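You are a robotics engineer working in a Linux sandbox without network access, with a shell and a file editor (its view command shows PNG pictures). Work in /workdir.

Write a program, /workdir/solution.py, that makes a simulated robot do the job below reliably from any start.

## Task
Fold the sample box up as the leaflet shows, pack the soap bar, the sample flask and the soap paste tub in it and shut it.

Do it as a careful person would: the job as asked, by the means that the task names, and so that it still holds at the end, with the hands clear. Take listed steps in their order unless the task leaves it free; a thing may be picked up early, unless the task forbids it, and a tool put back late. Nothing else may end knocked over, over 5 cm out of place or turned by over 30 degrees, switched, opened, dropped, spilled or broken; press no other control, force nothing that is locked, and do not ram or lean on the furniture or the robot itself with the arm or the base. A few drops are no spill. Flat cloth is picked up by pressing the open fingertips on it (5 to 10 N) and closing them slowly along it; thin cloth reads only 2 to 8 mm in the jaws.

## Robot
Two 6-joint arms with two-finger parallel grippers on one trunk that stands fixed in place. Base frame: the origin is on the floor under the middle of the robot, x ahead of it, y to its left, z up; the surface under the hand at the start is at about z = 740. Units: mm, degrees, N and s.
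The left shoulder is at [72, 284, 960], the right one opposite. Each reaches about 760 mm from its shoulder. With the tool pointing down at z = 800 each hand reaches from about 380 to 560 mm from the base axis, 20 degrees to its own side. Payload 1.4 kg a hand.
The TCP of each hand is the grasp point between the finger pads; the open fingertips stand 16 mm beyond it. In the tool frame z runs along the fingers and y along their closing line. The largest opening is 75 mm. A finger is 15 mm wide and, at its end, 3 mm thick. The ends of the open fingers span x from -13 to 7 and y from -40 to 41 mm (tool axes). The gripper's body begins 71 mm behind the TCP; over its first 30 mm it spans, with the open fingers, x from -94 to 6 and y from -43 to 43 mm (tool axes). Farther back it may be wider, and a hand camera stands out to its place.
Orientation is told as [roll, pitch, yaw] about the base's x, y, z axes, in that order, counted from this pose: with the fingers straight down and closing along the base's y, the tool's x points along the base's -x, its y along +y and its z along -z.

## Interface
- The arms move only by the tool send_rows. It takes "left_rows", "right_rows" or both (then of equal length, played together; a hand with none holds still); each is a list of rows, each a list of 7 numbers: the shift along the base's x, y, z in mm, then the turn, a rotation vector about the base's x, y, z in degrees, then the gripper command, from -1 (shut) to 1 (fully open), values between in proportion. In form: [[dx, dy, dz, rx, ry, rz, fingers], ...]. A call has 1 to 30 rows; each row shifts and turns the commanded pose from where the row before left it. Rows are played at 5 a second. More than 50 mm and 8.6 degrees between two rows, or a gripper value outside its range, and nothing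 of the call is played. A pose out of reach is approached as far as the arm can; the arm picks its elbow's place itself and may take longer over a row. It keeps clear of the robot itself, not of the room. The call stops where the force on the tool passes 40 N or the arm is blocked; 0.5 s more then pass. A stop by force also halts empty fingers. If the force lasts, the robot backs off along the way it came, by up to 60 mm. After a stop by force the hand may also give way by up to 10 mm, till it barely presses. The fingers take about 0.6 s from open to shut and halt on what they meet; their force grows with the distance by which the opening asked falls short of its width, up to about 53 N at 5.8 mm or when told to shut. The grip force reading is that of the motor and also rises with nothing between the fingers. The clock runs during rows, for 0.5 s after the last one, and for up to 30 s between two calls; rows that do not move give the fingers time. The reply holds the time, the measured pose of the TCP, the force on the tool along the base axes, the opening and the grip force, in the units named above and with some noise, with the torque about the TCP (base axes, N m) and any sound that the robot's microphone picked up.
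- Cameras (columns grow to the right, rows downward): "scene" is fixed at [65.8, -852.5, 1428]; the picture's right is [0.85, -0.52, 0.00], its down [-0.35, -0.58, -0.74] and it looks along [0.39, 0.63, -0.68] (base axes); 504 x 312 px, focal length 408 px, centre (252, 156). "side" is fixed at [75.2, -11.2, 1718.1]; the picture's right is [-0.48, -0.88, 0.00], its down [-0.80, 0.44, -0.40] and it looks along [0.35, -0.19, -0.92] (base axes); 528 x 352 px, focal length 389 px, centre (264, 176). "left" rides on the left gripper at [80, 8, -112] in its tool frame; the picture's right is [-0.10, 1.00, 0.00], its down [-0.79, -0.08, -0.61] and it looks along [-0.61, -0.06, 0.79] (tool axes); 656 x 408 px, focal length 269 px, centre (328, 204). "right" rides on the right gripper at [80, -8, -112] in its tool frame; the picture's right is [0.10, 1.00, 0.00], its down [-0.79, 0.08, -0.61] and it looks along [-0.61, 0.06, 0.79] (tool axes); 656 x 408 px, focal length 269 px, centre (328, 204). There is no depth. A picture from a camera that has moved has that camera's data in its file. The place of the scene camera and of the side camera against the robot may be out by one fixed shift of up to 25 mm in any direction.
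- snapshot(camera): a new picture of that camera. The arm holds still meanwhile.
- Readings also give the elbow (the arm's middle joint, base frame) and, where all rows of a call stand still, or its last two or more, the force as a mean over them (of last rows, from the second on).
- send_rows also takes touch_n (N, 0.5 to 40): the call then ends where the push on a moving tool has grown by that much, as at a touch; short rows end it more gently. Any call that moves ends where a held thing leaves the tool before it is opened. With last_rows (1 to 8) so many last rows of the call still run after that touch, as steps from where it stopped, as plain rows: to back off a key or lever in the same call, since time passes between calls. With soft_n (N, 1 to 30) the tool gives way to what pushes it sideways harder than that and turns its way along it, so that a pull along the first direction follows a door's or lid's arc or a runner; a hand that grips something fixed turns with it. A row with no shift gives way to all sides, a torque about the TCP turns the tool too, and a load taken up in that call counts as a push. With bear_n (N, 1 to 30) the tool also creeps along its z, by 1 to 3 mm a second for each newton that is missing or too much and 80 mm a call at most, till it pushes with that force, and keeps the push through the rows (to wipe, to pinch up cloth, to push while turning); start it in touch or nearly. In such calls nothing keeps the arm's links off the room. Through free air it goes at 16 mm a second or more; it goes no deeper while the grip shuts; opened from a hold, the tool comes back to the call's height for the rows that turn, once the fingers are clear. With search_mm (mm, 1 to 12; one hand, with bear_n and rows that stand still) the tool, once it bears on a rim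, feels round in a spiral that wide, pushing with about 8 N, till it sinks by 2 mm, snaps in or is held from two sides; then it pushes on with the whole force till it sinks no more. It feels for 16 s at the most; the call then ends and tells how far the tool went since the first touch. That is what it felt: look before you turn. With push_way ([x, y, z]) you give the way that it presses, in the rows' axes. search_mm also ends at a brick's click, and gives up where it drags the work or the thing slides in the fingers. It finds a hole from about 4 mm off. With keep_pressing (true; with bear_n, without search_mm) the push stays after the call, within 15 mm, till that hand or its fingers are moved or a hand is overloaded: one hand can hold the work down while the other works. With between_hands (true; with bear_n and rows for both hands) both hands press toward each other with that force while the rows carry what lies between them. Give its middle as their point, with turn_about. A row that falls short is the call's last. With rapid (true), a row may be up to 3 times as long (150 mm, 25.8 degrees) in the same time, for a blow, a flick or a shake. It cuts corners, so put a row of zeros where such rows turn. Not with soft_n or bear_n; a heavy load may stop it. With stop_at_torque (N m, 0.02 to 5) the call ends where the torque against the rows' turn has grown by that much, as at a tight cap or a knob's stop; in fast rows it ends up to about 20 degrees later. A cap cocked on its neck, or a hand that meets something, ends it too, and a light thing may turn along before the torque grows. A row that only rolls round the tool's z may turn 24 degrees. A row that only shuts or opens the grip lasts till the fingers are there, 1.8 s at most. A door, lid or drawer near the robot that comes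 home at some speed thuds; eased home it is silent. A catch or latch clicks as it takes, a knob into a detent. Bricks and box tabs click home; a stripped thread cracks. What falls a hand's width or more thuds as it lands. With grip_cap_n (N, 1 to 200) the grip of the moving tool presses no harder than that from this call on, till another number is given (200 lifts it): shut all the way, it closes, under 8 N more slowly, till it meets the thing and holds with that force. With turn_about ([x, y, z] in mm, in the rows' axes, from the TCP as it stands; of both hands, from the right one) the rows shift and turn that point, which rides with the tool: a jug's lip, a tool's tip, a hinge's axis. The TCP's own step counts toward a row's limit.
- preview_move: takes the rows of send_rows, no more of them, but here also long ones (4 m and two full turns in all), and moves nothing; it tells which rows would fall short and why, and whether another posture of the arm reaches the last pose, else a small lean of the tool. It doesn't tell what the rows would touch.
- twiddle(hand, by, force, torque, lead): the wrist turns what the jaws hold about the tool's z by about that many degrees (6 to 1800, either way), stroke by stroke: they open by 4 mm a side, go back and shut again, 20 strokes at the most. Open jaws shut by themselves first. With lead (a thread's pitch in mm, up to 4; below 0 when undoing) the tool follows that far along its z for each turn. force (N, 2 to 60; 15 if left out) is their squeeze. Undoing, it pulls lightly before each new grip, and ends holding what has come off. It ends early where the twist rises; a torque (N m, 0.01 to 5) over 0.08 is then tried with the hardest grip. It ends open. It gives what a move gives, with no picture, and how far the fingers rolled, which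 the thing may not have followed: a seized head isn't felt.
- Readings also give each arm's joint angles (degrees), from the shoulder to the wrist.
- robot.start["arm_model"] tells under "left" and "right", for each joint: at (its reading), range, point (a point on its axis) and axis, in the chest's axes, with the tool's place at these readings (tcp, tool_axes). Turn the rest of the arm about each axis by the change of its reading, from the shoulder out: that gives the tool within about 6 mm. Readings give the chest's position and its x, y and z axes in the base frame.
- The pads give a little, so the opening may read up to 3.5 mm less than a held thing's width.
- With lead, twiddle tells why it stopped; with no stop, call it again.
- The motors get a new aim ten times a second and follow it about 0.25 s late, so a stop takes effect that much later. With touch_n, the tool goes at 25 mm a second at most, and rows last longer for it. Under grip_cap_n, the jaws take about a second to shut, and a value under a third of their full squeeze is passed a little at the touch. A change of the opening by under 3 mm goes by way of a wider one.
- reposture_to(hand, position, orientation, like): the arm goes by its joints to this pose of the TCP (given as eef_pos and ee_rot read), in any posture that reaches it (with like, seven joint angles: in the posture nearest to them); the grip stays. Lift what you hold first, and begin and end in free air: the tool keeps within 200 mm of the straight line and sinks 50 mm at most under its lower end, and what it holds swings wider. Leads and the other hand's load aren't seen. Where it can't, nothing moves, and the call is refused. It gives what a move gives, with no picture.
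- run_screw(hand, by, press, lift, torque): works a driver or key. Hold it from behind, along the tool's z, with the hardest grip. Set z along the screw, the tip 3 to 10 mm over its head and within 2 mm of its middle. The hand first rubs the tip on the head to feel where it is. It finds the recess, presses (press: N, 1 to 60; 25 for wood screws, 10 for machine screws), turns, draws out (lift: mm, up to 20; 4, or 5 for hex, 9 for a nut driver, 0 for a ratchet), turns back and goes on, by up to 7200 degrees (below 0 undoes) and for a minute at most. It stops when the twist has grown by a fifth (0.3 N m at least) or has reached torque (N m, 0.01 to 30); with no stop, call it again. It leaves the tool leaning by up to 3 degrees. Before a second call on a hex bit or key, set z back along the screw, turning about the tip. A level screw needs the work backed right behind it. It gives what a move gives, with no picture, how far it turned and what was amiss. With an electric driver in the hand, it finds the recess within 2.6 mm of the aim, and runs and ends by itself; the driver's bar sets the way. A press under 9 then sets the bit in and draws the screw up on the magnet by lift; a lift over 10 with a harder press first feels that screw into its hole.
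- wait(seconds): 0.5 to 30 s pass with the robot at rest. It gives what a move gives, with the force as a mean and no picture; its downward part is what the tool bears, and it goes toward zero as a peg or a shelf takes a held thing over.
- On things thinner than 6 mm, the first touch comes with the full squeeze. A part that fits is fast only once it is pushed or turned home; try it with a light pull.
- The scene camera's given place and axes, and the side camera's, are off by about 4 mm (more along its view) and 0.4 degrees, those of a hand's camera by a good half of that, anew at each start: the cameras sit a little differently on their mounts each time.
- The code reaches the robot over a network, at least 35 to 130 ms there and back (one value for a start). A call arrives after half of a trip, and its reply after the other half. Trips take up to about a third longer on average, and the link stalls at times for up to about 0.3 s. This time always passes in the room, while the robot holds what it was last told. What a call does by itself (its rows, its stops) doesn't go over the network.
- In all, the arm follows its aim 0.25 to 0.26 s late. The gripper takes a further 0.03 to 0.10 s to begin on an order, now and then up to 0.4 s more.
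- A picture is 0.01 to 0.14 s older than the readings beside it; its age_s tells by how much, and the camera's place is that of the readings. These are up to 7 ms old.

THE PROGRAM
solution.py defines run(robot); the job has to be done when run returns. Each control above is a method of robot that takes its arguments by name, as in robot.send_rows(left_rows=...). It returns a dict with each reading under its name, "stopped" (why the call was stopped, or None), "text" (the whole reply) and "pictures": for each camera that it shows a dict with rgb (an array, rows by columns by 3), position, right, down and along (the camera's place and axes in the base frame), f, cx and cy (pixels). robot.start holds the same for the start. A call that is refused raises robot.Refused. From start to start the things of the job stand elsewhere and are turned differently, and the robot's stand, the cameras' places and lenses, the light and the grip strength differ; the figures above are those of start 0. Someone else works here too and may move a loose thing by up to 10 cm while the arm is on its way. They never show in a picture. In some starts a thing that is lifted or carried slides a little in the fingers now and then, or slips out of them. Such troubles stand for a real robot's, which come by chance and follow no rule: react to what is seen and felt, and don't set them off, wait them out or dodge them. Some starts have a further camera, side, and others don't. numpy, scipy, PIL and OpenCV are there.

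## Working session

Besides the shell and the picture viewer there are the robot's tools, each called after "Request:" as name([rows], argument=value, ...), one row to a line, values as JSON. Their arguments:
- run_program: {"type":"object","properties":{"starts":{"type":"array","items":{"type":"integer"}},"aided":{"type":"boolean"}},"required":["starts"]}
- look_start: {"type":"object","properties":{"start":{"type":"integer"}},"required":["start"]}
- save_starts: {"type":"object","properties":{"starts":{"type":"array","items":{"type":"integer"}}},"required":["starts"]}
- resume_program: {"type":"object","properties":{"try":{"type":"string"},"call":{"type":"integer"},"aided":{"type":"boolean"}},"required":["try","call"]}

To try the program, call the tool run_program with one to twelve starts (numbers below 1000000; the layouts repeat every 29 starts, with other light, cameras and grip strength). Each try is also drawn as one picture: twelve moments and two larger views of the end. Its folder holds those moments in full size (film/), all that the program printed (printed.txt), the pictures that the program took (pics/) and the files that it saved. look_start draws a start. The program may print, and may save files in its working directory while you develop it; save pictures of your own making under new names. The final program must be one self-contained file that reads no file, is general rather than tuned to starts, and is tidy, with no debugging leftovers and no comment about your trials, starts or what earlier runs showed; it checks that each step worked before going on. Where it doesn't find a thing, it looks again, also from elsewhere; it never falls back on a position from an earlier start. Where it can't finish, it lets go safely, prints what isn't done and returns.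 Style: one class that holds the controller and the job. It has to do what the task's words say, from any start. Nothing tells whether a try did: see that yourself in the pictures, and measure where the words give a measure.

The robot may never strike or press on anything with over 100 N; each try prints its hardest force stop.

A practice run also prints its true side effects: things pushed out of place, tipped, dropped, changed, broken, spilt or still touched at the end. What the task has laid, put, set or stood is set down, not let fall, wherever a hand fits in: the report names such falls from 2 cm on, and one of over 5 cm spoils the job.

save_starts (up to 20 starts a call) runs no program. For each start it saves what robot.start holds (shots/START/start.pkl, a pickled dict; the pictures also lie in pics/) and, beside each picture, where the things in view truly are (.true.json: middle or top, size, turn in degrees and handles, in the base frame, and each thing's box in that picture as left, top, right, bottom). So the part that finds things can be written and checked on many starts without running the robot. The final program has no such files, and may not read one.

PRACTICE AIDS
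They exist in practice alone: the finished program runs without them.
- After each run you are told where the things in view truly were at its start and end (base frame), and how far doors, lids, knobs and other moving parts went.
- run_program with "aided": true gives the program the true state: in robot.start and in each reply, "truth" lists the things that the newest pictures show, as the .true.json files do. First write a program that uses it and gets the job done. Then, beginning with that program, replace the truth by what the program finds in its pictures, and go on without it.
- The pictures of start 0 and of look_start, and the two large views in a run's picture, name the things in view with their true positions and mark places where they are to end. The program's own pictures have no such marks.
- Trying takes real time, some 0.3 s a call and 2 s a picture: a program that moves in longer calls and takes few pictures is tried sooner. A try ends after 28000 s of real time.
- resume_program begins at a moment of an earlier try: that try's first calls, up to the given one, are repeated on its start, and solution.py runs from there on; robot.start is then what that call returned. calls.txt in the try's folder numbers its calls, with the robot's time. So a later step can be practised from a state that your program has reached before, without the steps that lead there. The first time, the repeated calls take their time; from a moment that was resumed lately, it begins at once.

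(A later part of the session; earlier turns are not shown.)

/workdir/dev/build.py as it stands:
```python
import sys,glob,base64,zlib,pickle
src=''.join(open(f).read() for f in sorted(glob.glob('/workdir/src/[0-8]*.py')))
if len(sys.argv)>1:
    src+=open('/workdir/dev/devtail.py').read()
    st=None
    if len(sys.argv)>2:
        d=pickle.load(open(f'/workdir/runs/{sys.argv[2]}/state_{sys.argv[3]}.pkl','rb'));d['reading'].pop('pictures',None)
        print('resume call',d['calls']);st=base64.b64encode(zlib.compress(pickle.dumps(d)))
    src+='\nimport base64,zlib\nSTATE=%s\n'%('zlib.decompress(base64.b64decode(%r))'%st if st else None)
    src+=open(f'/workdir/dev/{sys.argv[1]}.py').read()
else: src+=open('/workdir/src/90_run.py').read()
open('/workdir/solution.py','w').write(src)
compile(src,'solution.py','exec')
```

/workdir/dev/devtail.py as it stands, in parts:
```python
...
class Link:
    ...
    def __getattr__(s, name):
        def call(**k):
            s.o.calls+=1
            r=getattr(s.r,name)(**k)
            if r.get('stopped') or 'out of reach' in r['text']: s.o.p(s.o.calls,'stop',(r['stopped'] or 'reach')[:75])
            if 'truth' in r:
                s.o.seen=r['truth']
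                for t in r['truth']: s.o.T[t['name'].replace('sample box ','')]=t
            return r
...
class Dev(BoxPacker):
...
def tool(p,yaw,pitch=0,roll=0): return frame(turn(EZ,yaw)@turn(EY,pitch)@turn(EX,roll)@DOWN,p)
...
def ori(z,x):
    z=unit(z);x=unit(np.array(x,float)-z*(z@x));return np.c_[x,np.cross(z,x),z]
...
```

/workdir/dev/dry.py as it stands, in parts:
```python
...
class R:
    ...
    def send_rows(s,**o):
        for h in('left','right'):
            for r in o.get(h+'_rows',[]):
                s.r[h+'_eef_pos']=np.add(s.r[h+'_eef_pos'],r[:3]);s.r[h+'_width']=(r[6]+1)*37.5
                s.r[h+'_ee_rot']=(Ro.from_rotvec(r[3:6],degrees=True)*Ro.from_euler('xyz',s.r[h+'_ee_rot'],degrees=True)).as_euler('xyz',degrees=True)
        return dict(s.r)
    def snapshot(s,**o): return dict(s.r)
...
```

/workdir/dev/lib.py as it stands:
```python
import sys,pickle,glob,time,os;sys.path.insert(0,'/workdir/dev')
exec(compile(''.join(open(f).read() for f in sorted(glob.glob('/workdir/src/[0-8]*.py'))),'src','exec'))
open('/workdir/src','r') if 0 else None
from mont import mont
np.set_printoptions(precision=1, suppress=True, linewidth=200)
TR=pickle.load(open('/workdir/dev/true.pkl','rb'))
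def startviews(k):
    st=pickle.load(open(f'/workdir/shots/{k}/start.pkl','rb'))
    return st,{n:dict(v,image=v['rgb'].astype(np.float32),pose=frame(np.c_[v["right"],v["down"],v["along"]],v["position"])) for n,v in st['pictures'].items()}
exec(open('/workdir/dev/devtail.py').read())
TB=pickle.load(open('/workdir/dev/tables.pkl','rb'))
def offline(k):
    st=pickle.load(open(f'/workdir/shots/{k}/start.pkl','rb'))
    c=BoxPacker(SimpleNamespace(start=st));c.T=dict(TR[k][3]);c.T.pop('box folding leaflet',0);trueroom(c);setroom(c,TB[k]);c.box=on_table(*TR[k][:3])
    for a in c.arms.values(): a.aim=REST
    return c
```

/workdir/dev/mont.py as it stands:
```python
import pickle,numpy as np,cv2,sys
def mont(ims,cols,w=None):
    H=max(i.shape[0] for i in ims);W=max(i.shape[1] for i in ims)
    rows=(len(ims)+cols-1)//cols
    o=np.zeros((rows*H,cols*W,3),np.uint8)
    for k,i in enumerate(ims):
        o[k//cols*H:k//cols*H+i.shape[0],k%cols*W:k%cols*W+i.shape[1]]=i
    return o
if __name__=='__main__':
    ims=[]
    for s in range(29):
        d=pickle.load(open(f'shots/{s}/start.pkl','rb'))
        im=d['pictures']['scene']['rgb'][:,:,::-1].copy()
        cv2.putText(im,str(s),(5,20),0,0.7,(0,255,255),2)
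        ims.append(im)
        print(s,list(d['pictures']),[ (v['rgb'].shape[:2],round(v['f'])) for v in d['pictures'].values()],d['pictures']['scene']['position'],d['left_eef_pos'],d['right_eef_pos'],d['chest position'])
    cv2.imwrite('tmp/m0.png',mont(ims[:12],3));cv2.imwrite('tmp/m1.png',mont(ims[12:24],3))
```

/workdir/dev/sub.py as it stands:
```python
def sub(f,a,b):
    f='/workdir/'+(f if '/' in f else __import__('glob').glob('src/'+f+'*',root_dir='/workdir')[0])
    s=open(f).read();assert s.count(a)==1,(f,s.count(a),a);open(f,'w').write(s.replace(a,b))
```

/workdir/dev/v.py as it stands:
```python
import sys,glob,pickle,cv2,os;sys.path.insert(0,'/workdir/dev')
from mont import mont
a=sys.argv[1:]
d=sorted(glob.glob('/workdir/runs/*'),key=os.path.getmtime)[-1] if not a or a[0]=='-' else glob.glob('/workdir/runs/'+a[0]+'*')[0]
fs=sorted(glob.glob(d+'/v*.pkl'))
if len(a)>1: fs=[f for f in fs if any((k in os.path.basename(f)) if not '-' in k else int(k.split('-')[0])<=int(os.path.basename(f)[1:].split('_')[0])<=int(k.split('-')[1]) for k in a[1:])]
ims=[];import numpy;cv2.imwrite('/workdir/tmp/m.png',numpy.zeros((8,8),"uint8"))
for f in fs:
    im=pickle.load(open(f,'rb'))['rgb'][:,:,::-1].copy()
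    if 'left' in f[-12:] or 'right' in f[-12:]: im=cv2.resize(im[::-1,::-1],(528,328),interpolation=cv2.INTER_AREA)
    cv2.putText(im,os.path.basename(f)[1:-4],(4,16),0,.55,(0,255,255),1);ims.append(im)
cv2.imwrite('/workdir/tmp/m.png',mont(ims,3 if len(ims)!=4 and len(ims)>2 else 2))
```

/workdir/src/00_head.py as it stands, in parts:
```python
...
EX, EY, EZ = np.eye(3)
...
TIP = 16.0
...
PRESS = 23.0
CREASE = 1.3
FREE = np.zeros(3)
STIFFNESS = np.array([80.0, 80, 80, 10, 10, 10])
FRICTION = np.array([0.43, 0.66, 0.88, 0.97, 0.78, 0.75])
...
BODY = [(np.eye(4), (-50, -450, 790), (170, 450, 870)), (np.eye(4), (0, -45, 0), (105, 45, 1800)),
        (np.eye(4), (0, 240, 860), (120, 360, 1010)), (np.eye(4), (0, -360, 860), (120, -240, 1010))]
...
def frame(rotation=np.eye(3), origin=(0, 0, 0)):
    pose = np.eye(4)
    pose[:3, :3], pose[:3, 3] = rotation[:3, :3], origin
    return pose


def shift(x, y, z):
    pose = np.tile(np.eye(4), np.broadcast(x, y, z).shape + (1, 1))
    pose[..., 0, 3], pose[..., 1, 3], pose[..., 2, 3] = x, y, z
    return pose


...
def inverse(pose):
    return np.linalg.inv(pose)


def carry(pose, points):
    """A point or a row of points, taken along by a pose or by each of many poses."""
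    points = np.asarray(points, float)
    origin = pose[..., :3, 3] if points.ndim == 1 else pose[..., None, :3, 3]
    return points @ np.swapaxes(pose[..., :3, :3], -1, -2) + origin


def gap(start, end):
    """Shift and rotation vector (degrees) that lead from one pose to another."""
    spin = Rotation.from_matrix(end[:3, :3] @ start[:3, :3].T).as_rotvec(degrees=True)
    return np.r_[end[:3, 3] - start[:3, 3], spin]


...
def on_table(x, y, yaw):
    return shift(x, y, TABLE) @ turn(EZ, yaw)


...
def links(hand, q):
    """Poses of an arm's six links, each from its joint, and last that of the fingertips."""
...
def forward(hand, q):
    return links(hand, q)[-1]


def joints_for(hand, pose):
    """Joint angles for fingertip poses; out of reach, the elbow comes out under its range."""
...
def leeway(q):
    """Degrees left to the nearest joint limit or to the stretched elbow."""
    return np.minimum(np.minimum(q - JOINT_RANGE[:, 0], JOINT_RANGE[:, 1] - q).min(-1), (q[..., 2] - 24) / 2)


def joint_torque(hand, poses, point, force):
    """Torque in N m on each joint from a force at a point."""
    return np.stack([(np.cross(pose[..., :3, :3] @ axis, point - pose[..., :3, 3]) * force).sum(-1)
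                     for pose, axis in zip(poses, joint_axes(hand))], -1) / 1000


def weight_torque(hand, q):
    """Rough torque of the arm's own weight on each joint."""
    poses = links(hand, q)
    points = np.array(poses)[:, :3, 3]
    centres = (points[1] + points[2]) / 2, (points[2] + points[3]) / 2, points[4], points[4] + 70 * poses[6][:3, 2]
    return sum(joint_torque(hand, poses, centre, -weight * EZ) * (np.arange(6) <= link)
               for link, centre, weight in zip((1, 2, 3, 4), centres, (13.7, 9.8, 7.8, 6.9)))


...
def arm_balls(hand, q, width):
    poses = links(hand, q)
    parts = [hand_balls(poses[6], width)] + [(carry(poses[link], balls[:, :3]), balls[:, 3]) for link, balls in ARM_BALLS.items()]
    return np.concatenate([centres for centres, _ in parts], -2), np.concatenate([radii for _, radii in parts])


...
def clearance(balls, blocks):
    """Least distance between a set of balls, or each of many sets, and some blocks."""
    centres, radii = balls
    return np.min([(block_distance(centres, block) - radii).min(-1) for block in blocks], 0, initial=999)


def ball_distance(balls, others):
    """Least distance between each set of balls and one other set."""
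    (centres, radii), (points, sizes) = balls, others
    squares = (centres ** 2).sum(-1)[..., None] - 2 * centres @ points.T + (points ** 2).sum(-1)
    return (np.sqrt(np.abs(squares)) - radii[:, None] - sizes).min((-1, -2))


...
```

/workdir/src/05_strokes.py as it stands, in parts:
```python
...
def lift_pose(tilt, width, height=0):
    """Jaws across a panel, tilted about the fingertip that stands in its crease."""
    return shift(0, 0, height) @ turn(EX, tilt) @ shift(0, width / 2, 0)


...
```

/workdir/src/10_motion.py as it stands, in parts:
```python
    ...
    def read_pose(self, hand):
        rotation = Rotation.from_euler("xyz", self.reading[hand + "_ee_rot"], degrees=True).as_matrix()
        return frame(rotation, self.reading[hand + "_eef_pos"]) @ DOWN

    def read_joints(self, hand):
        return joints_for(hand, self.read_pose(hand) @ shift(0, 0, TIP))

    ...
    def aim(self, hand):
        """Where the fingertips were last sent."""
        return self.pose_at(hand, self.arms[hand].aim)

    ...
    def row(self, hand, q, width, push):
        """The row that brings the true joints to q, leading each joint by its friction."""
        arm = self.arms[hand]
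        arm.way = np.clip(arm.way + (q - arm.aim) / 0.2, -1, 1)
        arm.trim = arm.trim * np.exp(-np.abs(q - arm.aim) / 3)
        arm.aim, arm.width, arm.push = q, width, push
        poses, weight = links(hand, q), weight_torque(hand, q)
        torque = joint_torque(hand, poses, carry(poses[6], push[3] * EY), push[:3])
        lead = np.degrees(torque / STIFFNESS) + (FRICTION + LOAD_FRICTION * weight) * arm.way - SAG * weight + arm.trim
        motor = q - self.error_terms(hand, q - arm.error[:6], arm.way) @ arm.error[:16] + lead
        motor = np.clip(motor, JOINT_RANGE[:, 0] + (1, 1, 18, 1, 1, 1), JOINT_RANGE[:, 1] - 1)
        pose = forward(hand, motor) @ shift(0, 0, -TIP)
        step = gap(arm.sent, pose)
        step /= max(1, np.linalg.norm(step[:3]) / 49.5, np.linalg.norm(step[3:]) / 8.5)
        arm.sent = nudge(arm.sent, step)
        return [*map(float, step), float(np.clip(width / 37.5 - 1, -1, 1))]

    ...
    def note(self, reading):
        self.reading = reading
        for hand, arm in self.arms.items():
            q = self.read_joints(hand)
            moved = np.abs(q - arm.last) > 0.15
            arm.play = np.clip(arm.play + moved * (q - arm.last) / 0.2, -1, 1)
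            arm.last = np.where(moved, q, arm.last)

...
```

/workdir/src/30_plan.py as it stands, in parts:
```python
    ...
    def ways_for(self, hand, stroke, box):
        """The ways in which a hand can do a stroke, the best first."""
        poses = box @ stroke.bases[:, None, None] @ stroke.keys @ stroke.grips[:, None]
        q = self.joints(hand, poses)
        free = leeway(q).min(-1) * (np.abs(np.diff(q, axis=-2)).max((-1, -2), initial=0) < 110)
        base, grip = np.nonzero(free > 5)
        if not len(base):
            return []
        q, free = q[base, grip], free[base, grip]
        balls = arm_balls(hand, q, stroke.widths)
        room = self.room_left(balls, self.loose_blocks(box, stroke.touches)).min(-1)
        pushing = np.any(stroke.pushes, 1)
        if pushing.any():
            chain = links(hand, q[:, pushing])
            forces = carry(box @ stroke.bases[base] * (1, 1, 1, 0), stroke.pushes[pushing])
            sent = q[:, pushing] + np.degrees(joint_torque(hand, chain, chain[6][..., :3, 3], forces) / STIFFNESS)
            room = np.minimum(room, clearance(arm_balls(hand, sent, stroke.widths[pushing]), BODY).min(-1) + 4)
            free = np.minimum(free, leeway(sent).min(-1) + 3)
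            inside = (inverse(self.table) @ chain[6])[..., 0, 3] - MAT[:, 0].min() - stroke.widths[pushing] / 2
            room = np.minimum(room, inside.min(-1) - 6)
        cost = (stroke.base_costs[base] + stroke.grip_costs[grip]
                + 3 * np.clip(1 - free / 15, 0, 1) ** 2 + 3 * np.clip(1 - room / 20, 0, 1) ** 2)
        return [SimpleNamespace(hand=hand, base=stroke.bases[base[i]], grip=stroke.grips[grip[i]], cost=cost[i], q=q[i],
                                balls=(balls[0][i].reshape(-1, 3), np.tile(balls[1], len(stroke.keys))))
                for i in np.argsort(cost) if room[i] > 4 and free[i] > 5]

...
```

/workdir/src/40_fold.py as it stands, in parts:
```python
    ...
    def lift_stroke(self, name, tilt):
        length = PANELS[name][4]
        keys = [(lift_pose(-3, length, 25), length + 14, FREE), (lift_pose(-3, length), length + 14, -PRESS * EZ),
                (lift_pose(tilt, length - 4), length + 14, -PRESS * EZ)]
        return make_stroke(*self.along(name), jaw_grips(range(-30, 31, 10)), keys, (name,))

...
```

```bash
cd /workdir && dev/l | awk '($1>=340&&$1<=355)||/way/' | cut -c1-130 | head -22
```

```text
 way left cost 0.78 base [-0. -137.4 1.5] z [0.2 -0. -1.] x [-1. -0. -0.2]
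340 700.2 L aim[60 117 308] e[-2.7 -1.1 3.1] F[0 -2 2] w61.4 g0 
 way left cost 2.68 base [0. -81.5 1.4] z [0.2 0.1 -1.] x [-1. 0. -0.2]
 way right cost 1.69 base [45. 45. 2.8] z [0.6 -0. -0.8] x [-0.4 -0.9 -0.3]
341 705.2 R aim[45 45 28] e[-3.1 2.4 -1.1] F[-5 -2 1] w0.1 g42 
342 706.6 R aim[45 45 9] e[-1.9 3. 0.4] F[-2 0 1] w0.1 g43 
343 707.6 R aim[45 45 9] e[0.3 -0.4 0.5] F[-5 -3 2] w0.1 g43 
344 709.4 R aim[45 45 3] e[-0. 0.1 1.9] F[-4 -1 5] w0.1 g43 box(342 124 741 y45 t0) fw=0
345 stop stopped in row 5 (right hand): the arm was blocked (hand on something outsi
347 713.1 R aim[46 44 6] e[0. 0. 0.] F[0 -1 2] w0.1 g43 box(342 125 741 y45 t0) lid=-0
348 717.0 L aim[0 -159 40] e[-0.6 -2.5 -2.] F[1 6 0] w58.2 g0 
349 718.6 L aim[0 -159 7] e[-0.6 -1.3 2.2] F[0 0 1] w58.2 g0 
350 719.6 L aim[0 -159 7] e[0.2 1.6 -2.8] F[0 -1 4] w58.2 g0 
351 720.6 L aim[0 -159 7] e[0.4 0.6 -0.7] F[-2 7 0] w58.2 g0 
352 723.6 L aim[0 -143 22] e[-4.8 19. -4.3] F[0 -6 -2] w58.6 g0 box(326 141 742 y44 t0) fw=3 iw=23 lid=0 wt=2
353 725.7 L aim[0 -129 48] e[-4.8 21.6 -4.] F[0 -7 -2] w58.5 g1 box(324 143 743 y43 t1) bw=1 fw=11 iw=33 wt=7
354 727.7 L aim[0 -103 72] e[-4.5 16.7 -6.3] F[0 -8 -2] w58.5 g1 box(322 148 745 y43 t2) bw=2 fw=19 iw=39 wt=10
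355 729.5 L aim[0 -77 84] e[-4.8 13.6 -7.6] F[1 -7 0] w58.5 g1 box(316 155 745 y42 t3) bw=3 fw=29 iw=40
 way right cost 4.72 base [0. -81.5 1.4] z [0.6 0.1 -0.8] x [-0.8 0.1 -0.6]
 way left cost 1.62 base [45. 0. 2.8] z [-0.3 -0.2 -0.9] x [-0.5 0.9 -0.]
```

```bash
cd /workdir && cat > dev/blk.py <<'E'
exec(open('/workdir/dev/lib.py').read())
R=[]
for f in sorted(glob.glob('runs/03[24568]*/moves.pk')):
  fh=open(f,'rb')
  while 1:
    try: x=pickle.load(fh)
    except EOFError: break
    h=x[0];g=gap(forward(h,x[3])@shift(0,0,-16),forward(h,x[4])@shift(0,0,-16))
    R.append((np.linalg.norm(g[:3]).round(),np.linalg.norm(g[3:]).round(1),f[5:8],h,x[4]-x[3],x[6]))
for r in sorted(R,key=lambda r:-r[0])[:6]: print(*r)
c=offline(18);c.box=on_table(342,124,45)
for h,P,at in (('right',c.box@frame(ori((.64,0,-.77),(-.4,-.9,-.3)),(45,45,3)),0),):
  q=joints_for(h,P);L=links(h,q)
  for F in (13,16.6,20):
    d=np.degrees(joint_torque(h,L,P[:3,3],-F*EZ)/STIFFNESS);g=gap(P@shift(0,0,-16),forward(h,q+d)@shift(0,0,-16));print(F,d,np.linalg.norm(g[:3]),np.linalg.norm(g[3:]))
s=c.lift_stroke('inner wall',45)
for t in (30,35,40,45):
    P=c.box@s.bases[2]@lift_pose(t,45)@[g for g in s.grips if abs((s.bases[2]@g)[0,2]-.17)<.03 and (s.bases[2]@g)[0,0]<0][0];h='left';q=joints_for(h,P);L=links(h,q)
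    d=np.degrees(joint_torque(h,L,(c.box@s.bases[2])[:3,3],-23*EZ)/STIFFNESS);g=gap(P@shift(0,0,-16),forward(h,q+d)@shift(0,0,-16));print(t,d,np.linalg.norm(g[:3]),np.linalg.norm(g[3:]))
E
python3 dev/blk.py
```

```text
136.0 18.0 032 right [-0.3  8.   6.9  2.2  6.4 -2.6] [  0.   0. -20.   0.]
135.0 20.2 034 right [-0.6  8.   5.3  4.7  9.5 -2.6] [  0.   0. -20.   0.]
132.0 18.0 035 right [-0.6  6.7  8.2 -0.7 11.4 -0.8] [  0.   0. -20.   0.]
125.0 20.4 032 left [  0.    6.9   5.2   6.1 -11.5   3.2] [  0.    0.  -23.  -21.6]
123.0 20.7 032 left [  0.1   7.    4.5   7.4 -10.4   2.4] [  0.    0.  -23.  -25.6]
120.0 16.8 032 right [-0.4  7.8  5.4  2.7  6.2 -2.7] [  0.   0. -20.   0.]
13 [ 0.   5.   3.   9.2 -4.4  1.8] 106.70049532721494 17.423895885630166
16.6 [ 0.   6.4  3.8 11.7 -5.6  2.3] 135.27747042905898 22.268784912124513
20 [ 0.   7.7  4.6 14.1 -6.7  2.8] 161.77857575959305 26.851367247981162
30 [ 0.   7.4  4.6 14.3  3.1 -2.5] 152.5778476402277 26.786713951620115
35 [ 0.   7.4  4.7 16.9  3.4 -2.9] 164.6952012141591 29.434298182766543
40 [ 0.   7.3  4.7 19.3  3.6 -3.3] 175.63395668353127 31.863814026762622
45 [ 0.   7.3  4.6 21.6  3.7 -3.8] 185.11244243141013 34.052060157540964
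```

```bash
cd /workdir && python3 - <<'E'
exec(open('dev/sub.py').read())
sub('00',"def weight_torque",'''def lead_for(hand, q, force, at=0):
    """How far the command has to lead the joints to push with a force, and the share of it that they are given."""
    poses = links(hand, q)
    lead = np.degrees(joint_torque(hand, poses, carry(poses[6], at * EY), force) / STIFFNESS)
    share = LONGEST_LEAD / np.maximum(np.linalg.norm(carry(forward(hand, q + lead) - poses[6], -TIP * EZ), axis=-1), LONGEST_LEAD)
    return lead * share[..., None], share


def weight_torque''')
sub('00',"CREASE = 1.3\n","CREASE = 1.3\nLONGEST_LEAD = 125.0\n")
sub('10',"""        poses, weight = links(hand, q), weight_torque(hand, q)
        torque = joint_torque(hand, poses, carry(poses[6], push[3] * EY), push[:3])
        lead = np.degrees(torque / STIFFNESS) +""","""        weight = weight_torque(hand, q)
        lead = lead_for(hand, q, push[:3], push[3])[0] +""")
sub('30',"""            chain = links(hand, q[:, pushing])
            forces = carry(box @ stroke.bases[base] * (1, 1, 1, 0), stroke.pushes[pushing])
            sent = q[:, pushing] + np.degrees(joint_torque(hand, chain, chain[6][..., :3, 3], forces) / STIFFNESS)
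""","""            lead, share = lead_for(hand, q[:, pushing], carry(box @ stroke.bases[base] * (1, 1, 1, 0), stroke.pushes[pushing]))
            sent, weak = q[:, pushing] + lead, 1 - share.mean(-1)
""")
sub('30',"        pushing = np.any(stroke.pushes, 1)\n","        pushing, weak = np.any(stroke.pushes, 1), 0\n")
sub('30',"(inverse(self.table) @ chain[6])","(inverse(self.table) @ poses[base, grip][:, pushing])")
sub('30',"stroke.grip_costs[grip]\n","stroke.grip_costs[grip] + 6 * weak\n")
E
python3 dev/build.py f6 035_start18 ears; python3 dev/dry.py 18
```

```text
resume call 324
dry ok 3s
```

Request:
resume_program(try="035_start18", call=324, aided=true)

```text
start 18: the program ran to its end; ended at 801 s after 73 calls; force stops 0; side effects: none; picture: runs/039_start18/film.png
truly, at the start (base frame, mm): sample box middle [424.0, 93.0, 741.0], turned 34.0 degrees; soap bar middle [553.0, -139.0, 751.0], turned -49.0 degrees; sample box inside top [423.0, 94.0, 743.0], turned 34.0 degrees; sample flask middle [683.0, -185.0, 750.0], turned 19.0 degrees; soap paste tub middle [652.0, -53.0, 750.0], turned 60.0 degrees; sample box left back ear middle [269.0, 117.0, 741.0], turned to 0.0 degrees (shut 90.0, open 0.0); sample box back wall middle [365.0, 181.0, 741.0], turned to -0.0 degrees (shut 90.0, open 0.0); sample box left side middle [328.0, 29.0, 741.0], turned to 0.0 degrees (shut 90.0, open 0.0); sample box left lid wing middle [220.0, 209.0, 741.0], turned to 0.0 degrees (shut 90.0, open 0.0); sample box left front ear middle [388.0, -61.0, 741.0], turned to -0.0 degrees (shut 90.0, open 0.0); sample box lid middle [309.0, 265.0, 741.0], turned to 0.0 degrees (shut 90.0, open 0.0); sample box front wall middle [483.0, 5.0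, 741.0], turned to -0.0 degrees (shut 90.0, open 0.0); sample box right back ear middle [462.0, 245.0, 741.0], turned to 0.0 degrees (shut 90.0, open 0.0); sample box right side middle [521.0, 157.0, 741.0], turned to 0.0 degrees (shut 90.0, open 0.0); sample box wall top middle [499.0, -19.0, 741.0], turned to -0.0 degrees (shut 90.0, open 0.0); sample box right lid wing middle [396.0, 327.0, 741.0], turned to 0.0 degrees (shut 90.0, open 0.0)
truly, at the end (base frame, mm): sample box middle [348.0, 121.0, 741.0], turned 45.0 degrees; soap bar middle [553.0, -139.0, 751.0], turned -49.0 degrees; sample box inside top [347.0, 122.0, 743.0], turned 45.0 degrees; sample flask middle [683.0, -185.0, 750.0], turned 19.0 degrees; soap paste tub middle [652.0, -53.0, 750.0], turned 60.0 degrees; sample box right back ear middle [336.0, 233.0, 771.0], turned to 70.9 degrees (shut 90.0, open 0.0); sample box left back ear middle [234.0, 130.0, 773.0], turned to 71.4 degrees (shut 90.0, open 0.0); sample box right side middle [416.0, 189.0, 766.0], turned to 78.8 degrees (shut 90.0, open 0.0); sample box back wall middle [273.0, 196.0, 742.0], turned to 0.1 degrees (shut 90.0, open 0.0); sample box right lid wing middle [274.0, 344.0, 742.0], turned to 0.1 degrees (shut 90.0, open 0.0); sample box lid middle [201.0, 267.0, 742.0], turned to -0.1 degrees (shut 90.0, open 0.0); sample box left side middle [278.0, 51.0, 765.0], turned to 71.7 degrees (shut 90.0, open 0.0); sample box right front ear middle [461.0, 107.0, 771.0], turned to 67.2 degrees (shut 90.0, open 0.0); sample box left lid wing middle [124.0, 194.0, 742.0], turned to 0.3 degrees (shut 90.0, open 0.0); sample box lid flap middle [133.0, 335.0, 741.0], turned to 0.0 degrees (shut 90.0, open 0.0); box folding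 leaflet middle [586.0, 323.0, 873.0], turned -46.0 degrees
truly, parts that move: sample box left back ear turns from 90 (shut) to 0 (open) degrees: 0 at the start, 0 to 71.6 on the way, 71.4 at the end; sample box back wall turns from 90 (shut) to 0 (open) degrees: -0 at the start, -0.1 to 0.2 on the way, 0.1 at the end; sample box left side turns from 90 (shut) to 0 (open) degrees: 0 at the start, 0 to 77.7 on the way, 71.7 at the end; sample box left lid wing turns from 90 (shut) to 0 (open) degrees: 0 at the start, 0 to 0.4 on the way, 0.3 at the end; sample box left front ear turns from 90 (shut) to 0 (open) degrees: -0 at the start, -0 to 82.8 on the way, 71.6 at the end; sample box lid turns from 90 (shut) to 0 (open) degrees: 0 at the start, -0.1 to 0.1 on the way, -0.1 at the end; sample box front wall turns from 90 (shut) to 0 (open) degrees: -0 at the start, -0.5 to 72 on the way, 30.4 at the end; sample box right back ear turns from 90 (shut) to 0 (open) degrees: 0 at the start, 0 to 71 on the way, 70.9 at the end
```

```bash
cd /workdir && dev/k | awk '$1<340||$1>352'; python3 dev/v.py - 370-999
```

```text
329 677.9 L aim[0 -160 2] e[-1.2 -4.7 -1.1] F[-1 2 6] w59.2 g0
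331 679.9 L aim[0 -160 2] e[-1.7 -1.1 -3.2] F[0 -2 15] w48.7 g8
332 681.3 L aim[0 -160 3] e[-2.3 0.7 -5.7] F[-1 -3 21] w48.8 g7 iw=2
333 686.9 L aim[0 -160 3] e[-1.9 -1.9 -5.7] F[0 -2 19] w42.9 g15 iw=3
334 690.4 L aim[0 -152 16] e[-7.1 4.2 -7.] F[0 5 24] w42.4 g15 iw=47 wt=2
335 692.2 L aim[0 -152 16] e[-2.2 -7.4 7.1] F[-2 3 7] w60.2 g0 box(342 125 742 y45 t0) iw=16 wt=-2
336 693.9 L aim[0 -163 50] e[-0.8 -7.9 -2.1] F[0 5 1] w60.4 g0 box(348 120 742 y45 t0)
353 724.9 R aim[0 -81 94] e[3.6 1.5 -2.1] F[5 -4 1] w58.4 g1 Lfe=76 Ls=74 Rfe=75 Rs=72 fw=55
354 726.9 R aim[0 -55 98] e[2.3 -5.9 -6.5] F[6 -5 1] w58.4 g1 Lfe=82 Ls=72 Rfe=82 box(348 121 741 y45 t0) fw=71 iw=34 wt=9
357 stop reach
361 740.3 R aim[0 -115 112] e[2.6 -3.2 2.6] F[-8 3 0] w58.1 g0 Lfe=72 Rfe=70 fw=40 iw=20
MARK raised call 367
373 764.5 L aim[0 -166 84] e[0.9 -3.5 -1.4] F[-2 6 -1] w44.8 g0 fw=39
378 774.0 L aim[0 -68 59] e[4.3 5.2 -19.2] F[-1 1 1] w44.8 g0 Lbe=71
380 777.6 L aim[0 -68 28] e[7.3 -8.2 -8.1] F[0 0 2] w44.8 g0 Rfe=69
381 779.1 L aim[0 -68 16] e[0.1 -4.6 -2.3] F[-2 -2 7] w44.4 g1 Rfe=71 Rs=81 fw=33
382 look left fw=32
383 780.4 L aim[0 -65 16] e[-5.5 0.9 -2.9] F[-3 4 2] w35.1 g0 Rfe=83 Rs=85
384 781.6 L aim[0 -70 16] e[-6.2 2.5 -0.2] F[-2 6 2] w25.0 g1 Rfe=85 Rs=83
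385 782.9 L aim[0 -75 16] e[-6.6 2.1 -0.4] F[-2 4 3] w15.4 g1 Rfe=84
386 784.6 L aim[0 -78 16] e[-6.4 0.7 -0.8] F[-2 5 2] w8.9 g0 Rfe=78
387 786.0 L aim[0 -78 16] e[-4.3 2.6 -4.3] F[-1 3 1] w8.0 g0 Rfe=71 Rs=80
389 787.4 L aim[0 -78 16] e[-5.1 4. -2.9] F[-1 5 0] w29.8 g0 Rfe=67 fw=28
391 789.4 L aim[0 -78 79] e[-4.1 -0.4 -0.9] F[0 0 -2] w29.8 g0 Rs=79 fw=30
MARK front call 397
```

```bash
cd /workdir && dev/l | awk '($1>=354&&$1<=360)||/way/' | cut -c1-130 | head -22;  grep -E "out of reach" runs/039*/log.txt | cut -c60-520; sed -n 355,358p runs/039*/calls.txt | cut -c1-300
```

```text
 way left cost 1.81 base [-0. -137.4 1.5] z [0.2 -0. -1.] x [-1. -0. -0.2]
 way right cost 3.53 base [0. -81.5 1.4] z [0.3 0.4 -0.9] x [-0.9 0.1 -0.3]
 way left cost 1.91 base [45. 0. 2.8] z [-0.3 -0.2 -0.9] x [-0.5 0.9 -0.]
354 726.9 R aim[0 -55 98] e[2.3 -5.9 -6.5] F[6 -5 1] w58.4 g1 Lfe=82 Ls=72 Rfe=82 box(348 121 741 y45 t0) fw=71 iw=34 wt=9
355 728.8 R aim[0 -30 94] e[3.2 -28.9 -3.9] F[4 -7 5] w58.4 g2 
357 stop reach
360 738.5 L aim[46 -2 2] e[0.9 0.5 -1.7] F[0 1 14] w0.0 g42 Lfe=83 Rfe=83 fw=72 iw=35
360 738.5 R aim[3 -60 88] e[0. 0. 0.] F[0 -1 1] w58.6 g0 
 way left cost 1.95 base [0. -81.5 1.4] z [-0.2 -0.1 -1.] x [-1. 0. 0.2]
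 way right cost 0.87 base [-45. 0. 2.8] z [0.3 -0. -0.9] x [-0.5 -0.9 -0.2]
355 728.8 s send_rows
356 734.4 s wait
357 735.2 s send_rows
358 736.1 s reposture_to
```

```bash
cd /workdir && cat > dev/mv.py <<'E'
exec(open('/workdir/dev/lib.py').read())
d=glob.glob(f'runs/{sys.argv[1]}*')[0];fh=open(d+'/moves.pk','rb')
for l in open(d+'/log.txt'):
    for _ in range(l.count(' aim[')):
        x=pickle.load(fh)
        if int(sys.argv[2])<=int(l.split()[0])<=int(sys.argv[3]): print(l.split()[0],x[0],'q',x[3],'sent-q',x[4]-x[3],'body %.0f %.0f'%tuple(clearance(arm_balls(x[0],q,58),BODY) for q in x[3:5]))
E
python3 dev/mv.py 039 352 361; ls runs/039*/film runs/039*/pics | head -30
```

```text
352 right q [34.6 50.7 67.9 43.2 61.4 -1.7] sent-q [ 1.6 -1.9  1.1  2.9 -1.8  0.5] body 19 19
353 right q [37.5 49.  68.5 43.1 63.1  1.4] sent-q [ 1.6 -2.   2.1  0.2 -1.7  0.4] body 18 18
354 right q [40.  47.5 71.  40.8 65.3  4.2] sent-q [ 1.8 -1.5  1.3  0.8 -1.8  0.6] body 17 18
355 right q [41.6 46.2 72.9 38.8 69.7  6.2] sent-q [ 2.8 -0.4  1.4 -0.  -4.   1.4] body 18 17
360 left q [ 14.8  41.3 105.   29.8  68.2  -0.7] sent-q [ 0.2  3.9  1.4 -4.4  6.8 -1.5] body 32 32
360 right q [41.7 46.2 73.  38.8 70.6  6.6] sent-q [ 0.2 -0.1  0.1 -0.1 -0.3  0.2] body 18 18
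361 right q [32.9 49.4 62.6 50.3 62.6 -3.6] sent-q [-0.3  1.4 -0.7  1.2 -1.7 -1.1] body 20 20
runs/039_start18/film:
00_668s.png
01_669s.png
02_669s.png
03_704s.png
04_744s.png
05_744s.png
06_750s.png
07_750s.png
08_794s.png
09_801s.png
10_801s.png
11_801s.png

runs/039_start18/pics:
375_scene.json
375_scene.png
388_left.json
388_left.png
414_right.json
414_right.png
420_scene.json
420_scene.png
435_left.json
435_left.png
441_left.json
441_left.png
443_left.json
443_left.png
445_left.json
```

```bash
cd /workdir && python3 - <<'E'
exec(open('dev/sub.py').read())
sub('dev/devtail.py',"(r['stopped'] or 'reach')[:75])","(r['stopped'] or '')[:75],*[l[:150] for l in r['text'].split('\\n') if 'reach' in l])")
E
cat > solution.py <<'E'
import cv2
def run(robot):
    for cam in ('scene','left','right'): cv2.imwrite(cam+'_x.png',robot.snapshot(camera=cam)['pictures'][cam]['rgb'][:,:,::-1])
    print(robot.preview_move(right_rows=[[-7,7,0,0,0,0,.55]]*3)['text'])
    r=robot.send_rows(right_rows=[[-7,7,0,0,0,0,.55]]*3)
    print([l for l in r['text'].split('\n') if not l.startswith(('left_','right_','chest'))],r['stopped'])
E
```

```text
(no output)
```

Request:
resume_program(try="039_start18", call=355)

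```text
start 18: the program ran to its end; ended at 730 s after 5 calls; force stops 0; side effects: sample box is still touched; sample box inner is still touched; picture: runs/040_start18/film.png
truly, at the start (base frame, mm): sample box middle [424.0, 93.0, 741.0], turned 34.0 degrees; soap bar middle [553.0, -139.0, 751.0], turned -49.0 degrees; sample box inside top [423.0, 94.0, 743.0], turned 34.0 degrees; sample flask middle [683.0, -185.0, 750.0], turned 19.0 degrees; soap paste tub middle [652.0, -53.0, 750.0], turned 60.0 degrees; sample box left back ear middle [269.0, 117.0, 741.0], turned to 0.0 degrees (shut 90.0, open 0.0); sample box back wall middle [365.0, 181.0, 741.0], turned to -0.0 degrees (shut 90.0, open 0.0); sample box left side middle [328.0, 29.0, 741.0], turned to 0.0 degrees (shut 90.0, open 0.0); sample box left lid wing middle [220.0, 209.0, 741.0], turned to 0.0 degrees (shut 90.0, open 0.0); sample box left front ear middle [388.0, -61.0, 741.0], turned to -0.0 degrees (shut 90.0, open 0.0); sample box lid middle [309.0, 265.0, 741.0], turned to 0.0 degrees (shut 90.0, open 0.0); sample box front wall middle [483.0, 5.0, 741.0], turned to -0.0 degrees (shut 90.0, open 0.0); sample box right back ear middle [462.0, 245.0, 741.0], turned to 0.0 degrees (shut 90.0, open 0.0); sample box right side middle [521.0, 157.0, 741.0], turned to 0.0 degrees (shut 90.0, open 0.0); sample box wall top middle [499.0, -19.0, 741.0], turned to -0.0 degrees (shut 90.0, open 0.0); sample box right lid wing middle [396.0, 327.0, 741.0], turned to 0.0 degrees (shut 90.0, open 0.0)
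truly, at the end (base frame, mm): sample box middle [348.0, 121.0, 741.0], turned 45.0 degrees; soap bar middle [553.0, -139.0, 751.0], turned -49.0 degrees; sample box inside top [346.0, 122.0, 743.0], turned 45.0 degrees; sample flask middle [683.0, -185.0, 750.0], turned 19.0 degrees; soap paste tub middle [652.0, -53.0, 750.0], turned 60.0 degrees; sample box inner wall middle [411.0, 58.0, 817.0], turned to 34.1 degrees (shut 90.0, open 0.0); sample box right side middle [418.0, 191.0, 765.0], turned to 71.5 degrees (shut 90.0, open 0.0); sample box wall top middle [417.0, 51.0, 791.0], turned to 8.5 degrees (shut 90.0, open 0.0); sample box front wall middle [411.0, 57.0, 765.0], turned to 71.0 degrees (shut 90.0, open 0.0); sample box right front ear middle [456.0, 114.0, 774.0], turned to 82.4 degrees (shut 90.0, open 0.0); sample box right back ear middle [338.0, 235.0, 773.0], turned to 71.0 degrees (shut 90.0, open 0.0); sample box left front ear middle [355.0, 12.0, 774.0], turned to 82.4 degrees (shut 90.0, open 0.0); sample box back wall middle [272.0, 195.0, 741.0], turned to 0.1 degrees (shut 90.0, open 0.0); sample box left side middle [278.0, 50.0, 765.0], turned to 71.8 degrees (shut 90.0, open 0.0); sample box left back ear middle [234.0, 129.0, 773.0], turned to 71.5 degrees (shut 90.0, open 0.0); sample box lid middle [201.0, 267.0, 742.0], turned to -0.1 degrees (shut 90.0, open 0.0)
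truly, parts that move: sample box left back ear turns from 90 (shut) to 0 (open) degrees: 0 at the start, 0 to 71.6 on the way, 71.5 at the end; sample box back wall turns from 90 (shut) to 0 (open) degrees: -0 at the start, -0.1 to 0.2 on the way, 0.1 at the end; sample box left side turns from 90 (shut) to 0 (open) degrees: 0 at the start, 0 to 77.7 on the way, 71.8 at the end; sample box left lid wing turns from 90 (shut) to 0 (open) degrees: 0 at the start, 0 to 0.4 on the way, 0.4 at the end; sample box left front ear turns from 90 (shut) to 0 (open) degrees: -0 at the start, -0 to 82.4 on the way, 82.4 at the end; sample box lid turns from 90 (shut) to 0 (open) degrees: 0 at the start, -0.1 to 0.1 on the way, -0.1 at the end; sample box front wall turns from 90 (shut) to 0 (open) degrees: -0 at the start, -0.5 to 71 on the way, 71 at the end; sample box right back ear turns from 90 (shut) to 0 (open) degrees: 0 at the start, 0 to 71 on the way, 71 at the end
right hand would fall short: row 1, 2, 3 (row 1: the arm would meet the other arm; short by 7.0 mm and 0.0 degrees; no clear posture reaches the last pose from here; it does with the tool turned by [11.0, 8.0, 5.0] degrees about the base axes)
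['clock: 730.0', 'right hand out of reach, approached as far as the arm can: row 1 (row 1: the arm would meet the other arm; short by 7.0 mm and 0.0 degrees)', "right joints allow a turn about the tool's z of: [110.0, -130.0]", 'stops so far: 1, the hardest at 40 N'] None
```

```bash
cd /workdir && python3 -c "
import cv2,sys;sys.path.insert(0,'dev');from mont import mont
cv2.imwrite('tmp/m.png',mont([cv2.resize(cv2.imread('runs/040_start18/%s_x.png'%c),(656,408)) for c in ('scene','left')],2))"
```

```text
(no output)
```

View /workdir/tmp/m.png

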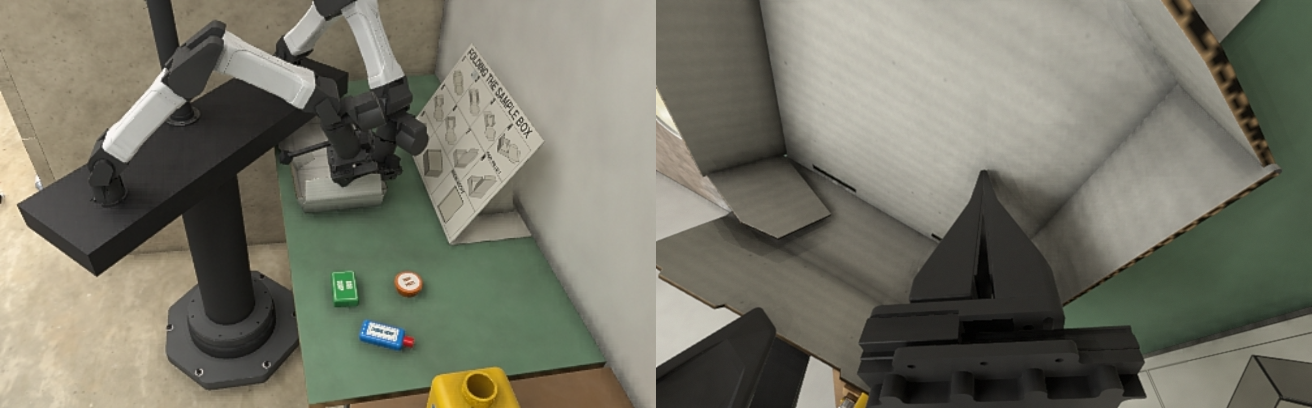

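```bash
cd /workdir && cat > dev/g3.py <<'E'
def run(robot):
    c=Dev(robot,None);rng=np.random.default_rng(0);h='right'
    P=shift(20,-60,120)@c.read_pose(h)
    c.note(robot.reposture_to(hand=h,position=list(map(float,P[:3,3])),orientation=list(c.reading[h+'_ee_rot'])))
    ql=c.read_joints('left');D=[];t=time.time()
    while len(D)<260 and time.time()-t<300:
        p=tool([rng.uniform(220,520),rng.uniform(-80,250),rng.uniform(760,900)],rng.uniform(-100,180),rng.uniform(-35,20),rng.uniform(-30,30))
        q=joints_for(h,p);b=arm_balls(h,q,58);d=ball_distance(b,arm_balls('left',ql,0))
        if leeway(q)<8 or clearance(b,BODY)<5 or not -15<d<70: continue
        g=gap(P,p@shift(0,0,-TIP))
        D.append((q,robot.preview_move(right_rows=[[*map(float,g),.55]])['text']))
    pickle.dump((ql,D),open('D.pkl','wb'))
E
python3 dev/build.py g3
```

```text
(no output)
```

Request:
resume_program(try="039_start18", call=355)

```text
start 18: the program ran to its end; ended at 754 s after 261 calls; force stops 0; side effects: sample box is still touched; picture: runs/041_start18/film.png
truly, at the start (base frame, mm): sample box middle [424.0, 93.0, 741.0], turned 34.0 degrees; soap bar middle [553.0, -139.0, 751.0], turned -49.0 degrees; sample box inside top [423.0, 94.0, 743.0], turned 34.0 degrees; sample flask middle [683.0, -185.0, 750.0], turned 19.0 degrees; soap paste tub middle [652.0, -53.0, 750.0], turned 60.0 degrees; sample box left back ear middle [269.0, 117.0, 741.0], turned to 0.0 degrees (shut 90.0, open 0.0); sample box back wall middle [365.0, 181.0, 741.0], turned to -0.0 degrees (shut 90.0, open 0.0); sample box left side middle [328.0, 29.0, 741.0], turned to 0.0 degrees (shut 90.0, open 0.0); sample box left lid wing middle [220.0,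 209.0, 741.0], turned to 0.0 degrees (shut 90.0, open 0.0); sample box left front ear middle [388.0, -61.0, 741.0], turned to -0.0 degrees (shut 90.0, open 0.0); sample box lid middle [309.0, 265.0, 741.0], turned to 0.0 degrees (shut 90.0, open 0.0); sample box front wall middle [483.0, 5.0, 741.0], turned to -0.0 degrees (shut 90.0, open 0.0); sample box right back ear middle [462.0, 245.0, 741.0], turned to 0.0 degrees (shut 90.0, open 0.0); sample box right side middle [521.0, 157.0, 741.0], turned to 0.0 degrees (shut 90.0, open 0.0); sample box wall top middle [499.0, -19.0, 741.0], turned to -0.0 degrees (shut 90.0, open 0.0); sample box right lid wing middle [396.0, 327.0, 741.0], turned to 0.0 degrees (shut 90.0, open 0.0)
truly, at the end (base frame, mm): sample box middle [348.0, 121.0, 741.0], turned 45.0 degrees; soap bar middle [553.0, -139.0, 751.0], turned -49.0 degrees; sample box inside top [346.0, 122.0, 743.0], turned 45.0 degrees; sample flask middle [683.0, -185.0, 750.0], turned 19.0 degrees; soap paste tub middle [652.0, -53.0, 750.0], turned 60.0 degrees; sample box right side middle [418.0, 191.0, 765.0], turned to 71.4 degrees (shut 90.0, open 0.0); sample box right front ear middle [462.0, 110.0, 773.0], turned to 70.4 degrees (shut 90.0, open 0.0); sample box right back ear middle [338.0, 235.0, 773.0], turned to 70.9 degrees (shut 90.0, open 0.0); sample box front wall middle [420.0, 49.0, 756.0], turned to 35.6 degrees (shut 90.0, open 0.0); sample box back wall middle [272.0, 195.0, 741.0], turned to 0.1 degrees (shut 90.0, open 0.0); sample box wall top middle [436.0, 33.0, 772.0], turned to 0.7 degrees (shut 90.0, open 0.0); sample box left side middle [278.0, 50.0, 765.0], turned to 71.7 degrees (shut 90.0, open 0.0); sample box left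 front ear middle [358.0, 7.0, 773.0], turned to 71.6 degrees (shut 90.0, open 0.0); sample box inner wall middle [447.0, 22.0, 794.0], turned to 19.7 degrees (shut 90.0, open 0.0); sample box left back ear middle [234.0, 129.0, 773.0], turned to 71.5 degrees (shut 90.0, open 0.0); sample box lid middle [201.0, 267.0, 742.0], turned to -0.1 degrees (shut 90.0, open 0.0)
truly, parts that move: sample box left back ear turns from 90 (shut) to 0 (open) degrees: 0 at the start, 0 to 71.5 on the way, 71.5 at the end; sample box back wall turns from 90 (shut) to 0 (open) degrees: -0 at the start, -0 to 0.1 on the way, 0.1 at the end; sample box left side turns from 90 (shut) to 0 (open) degrees: 0 at the start, 0 to 71.8 on the way, 71.7 at the end; sample box left lid wing turns from 90 (shut) to 0 (open) degrees: 0 at the start, 0 to 0 on the way, 0 at the end; sample box left front ear turns from 90 (shut) to 0 (open) degrees: -0 at the start, -0 to 82.4 on the way, 71.6 at the end; sample box lid turns from 90 (shut) to 0 (open) degrees: 0 at the start, -0.1 to 0 on the way, -0.1 at the end; sample box front wall turns from 90 (shut) to 0 (open) degrees: -0 at the start, -0 to 70.9 on the way, 35.6 at the end; sample box right back ear turns from 90 (shut) to 0 (open) degrees: 0 at the start, 0 to 71 on the way, 70.9 at the end
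```

```bash
cd /workdir && cat > dev/a9.py <<'E'
exec(open('/workdir/dev/lib.py').read())
import re,collections
ql,D=pickle.load(open('runs/041_start18/D.pkl','rb'))
qs=ql+lead_for('left',ql,-20*EZ)[0]
print(collections.Counter(re.sub(r'[-\d.]+','#',t)[:150] for q,t in D).most_common(8))
q=np.array([d[0] for d in D]);bad=np.array(['other arm' in t and 'no clear' in t for _,t in D]);ok=np.array(['every row' in t for _,t in D])
b=arm_balls('right',q,58)
for name,o in (('meas',ql),('cmd',qs)):
    d=ball_distance(b,arm_balls('left',o,0));print(name,[(lo,int((bad&(d>=lo)&(d<lo+10)).sum()),int((ok&(d>=lo)&(d<lo+10)).sum())) for lo in range(-30,90,10)])
    print(' stuck',ball_distance(arm_balls('right',np.array([41.6,46.2,72.9,38.8,69.7,6.2]),58),arm_balls('left',o,0)))
E
python3 dev/a9.py
```

```text
[('every row is in reach', 212), ('right hand would fall short: row # (row #: the arm would meet the other arm; short by # mm and # degrees; no clear posture reaches the last pose from ', 35), ('right hand would fall short: row # (row #: the arm would meet the other arm; short by # mm and # degrees; another posture of the arm reaches the last ', 12), ('right hand would fall short: row # (row #: joint # at its end (# is at the shoulder); short by # mm and # degrees; another posture of the arm reaches ', 1)]
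meas [(-30, 0, 0), (-20, 5, 1), (-10, 19, 12), (0, 5, 16), (10, 5, 26), (20, 1, 37), (30, 0, 29), (40, 0, 26), (50, 0, 34), (60, 0, 31), (70, 0, 0), (80, 0, 0)]
 stuck 35.98302582273675
cmd [(-30, 4, 0), (-20, 12, 1), (-10, 12, 5), (0, 5, 11), (10, 1, 23), (20, 1, 38), (30, 0, 21), (40, 0, 28), (50, 0, 35), (60, 0, 30), (70, 0, 11), (80, 0, 6)]
 stuck 36.14592814368321
```

```bash
cd /workdir && cat >> dev/a9.py <<'E'
names=['f']*10+['rail']*9+['m1','m2','m3','stalk','cam']+['u']*3+['fo%d'%i for i in range(5)]+['j5','j45']
def pairs(q,o):
    (a,r),(b,s)=arm_balls('right',q,58),arm_balls('left',o,0);d=np.linalg.norm(a[:,None]-b,axis=2)-r[:,None]-s
    out={}
    for i in np.argsort(d.ravel())[:30]: out.setdefault(names[i//len(s)]+'-'+names[i%len(s)],int(d.ravel()[i]))
    return list(out.items())[:4]
for o in (ql,qs):
  print(pairs(np.array([41.6,46.2,72.9,38.8,69.7,6.2])+(1.8,-1.5,1.3,.8,-1.8,.6),o))
  d=ball_distance(b,arm_balls('left',o,0))
  for i in np.nonzero(bad&(d>3))[0]: print('  bad',pairs(q[i],o))
  for i in np.nonzero(ok&(d<-4))[0]: print('  ok',pairs(q[i],o))
E
python3 dev/a9.py | tail -n +6
```

```text
[('f-fo4', 35), ('f-j45', 36), ('rail-fo4', 41), ('rail-j45', 42)]
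  bad [('j5-fo1', 9), ('j5-fo2', 15), ('j5-fo0', 28), ('f-cam', 32)]
  bad [('j5-fo3', 11), ('j5-fo4', 15), ('f-rail', 21), ('f-m1', 28)]
  bad [('j5-u', 14), ('f-cam', 14), ('j45-u', 21), ('fo4-u', 31)]
  bad [('j5-fo4', 7), ('j5-j45', 9), ('j5-m3', 15), ('f-rail', 17)]
  bad [('j5-fo4', 13), ('j5-fo3', 13), ('f-rail', 15), ('f-cam', 17)]
  bad [('j5-fo1', 23), ('j5-fo0', 33), ('j5-fo2', 34), ('j5-u', 41)]
  bad [('j5-u', 13), ('j5-fo0', 29), ('j5-fo1', 31), ('j45-u', 42)]
  bad [('f-rail', 4), ('j5-fo4', 4), ('j5-m3', 5), ('rail-rail', 13)]
  bad [('f-j45', 14), ('f-fo4', 15), ('f-m3', 19), ('rail-fo4', 25)]
  ok [('rail-cam', -8), ('f-cam', -1), ('f-stalk', 0), ('rail-stalk', 0)]
  ok [('f-rail', -7), ('rail-rail', 0), ('f-m1', 0), ('rail-m1', 9)]
  ok [('f-rail', -8), ('f-f', 4), ('f-j5', 14), ('rail-rail', 24)]
  ok [('f-rail', -6), ('j5-fo4', 0), ('f-m1', 2), ('j5-fo3', 8)]
  ok [('j5-j5', -13), ('j5-j45', 9), ('rail-rail', 18), ('j5-m2', 18)]
  ok [('f-rail', -7), ('j5-j45', -6), ('j5-j5', -2), ('rail-rail', 0)]
  ok [('j5-fo2', -5), ('j5-fo3', 3), ('j5-fo1', 12), ('j5-fo4', 31)]
[('f-fo4', 28), ('rail-fo4', 37), ('f-fo3', 41), ('f-j45', 42)]
  bad [('j5-fo1', 5), ('j5-fo0', 13), ('j5-fo2', 22), ('j5-u', 39)]
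  bad [('j5-fo3', 4), ('j5-fo2', 7), ('f-cam', 17), ('j5-fo4', 24)]
  bad [('j5-fo1', 21), ('j5-fo0', 22), ('j5-u', 28), ('j5-fo2', 41)]
  bad [('f-fo4', 14), ('f-j45', 17), ('cam-fo2', 19), ('cam-fo1', 26)]
  ok [('j5-fo3', -11), ('j5-fo2', -3), ('j5-fo4', 7), ('j5-fo1', 26)]
  ok [('j5-fo2', -4), ('j5-fo1', 0), ('j5-fo3', 16), ('j5-fo0', 29)]
```

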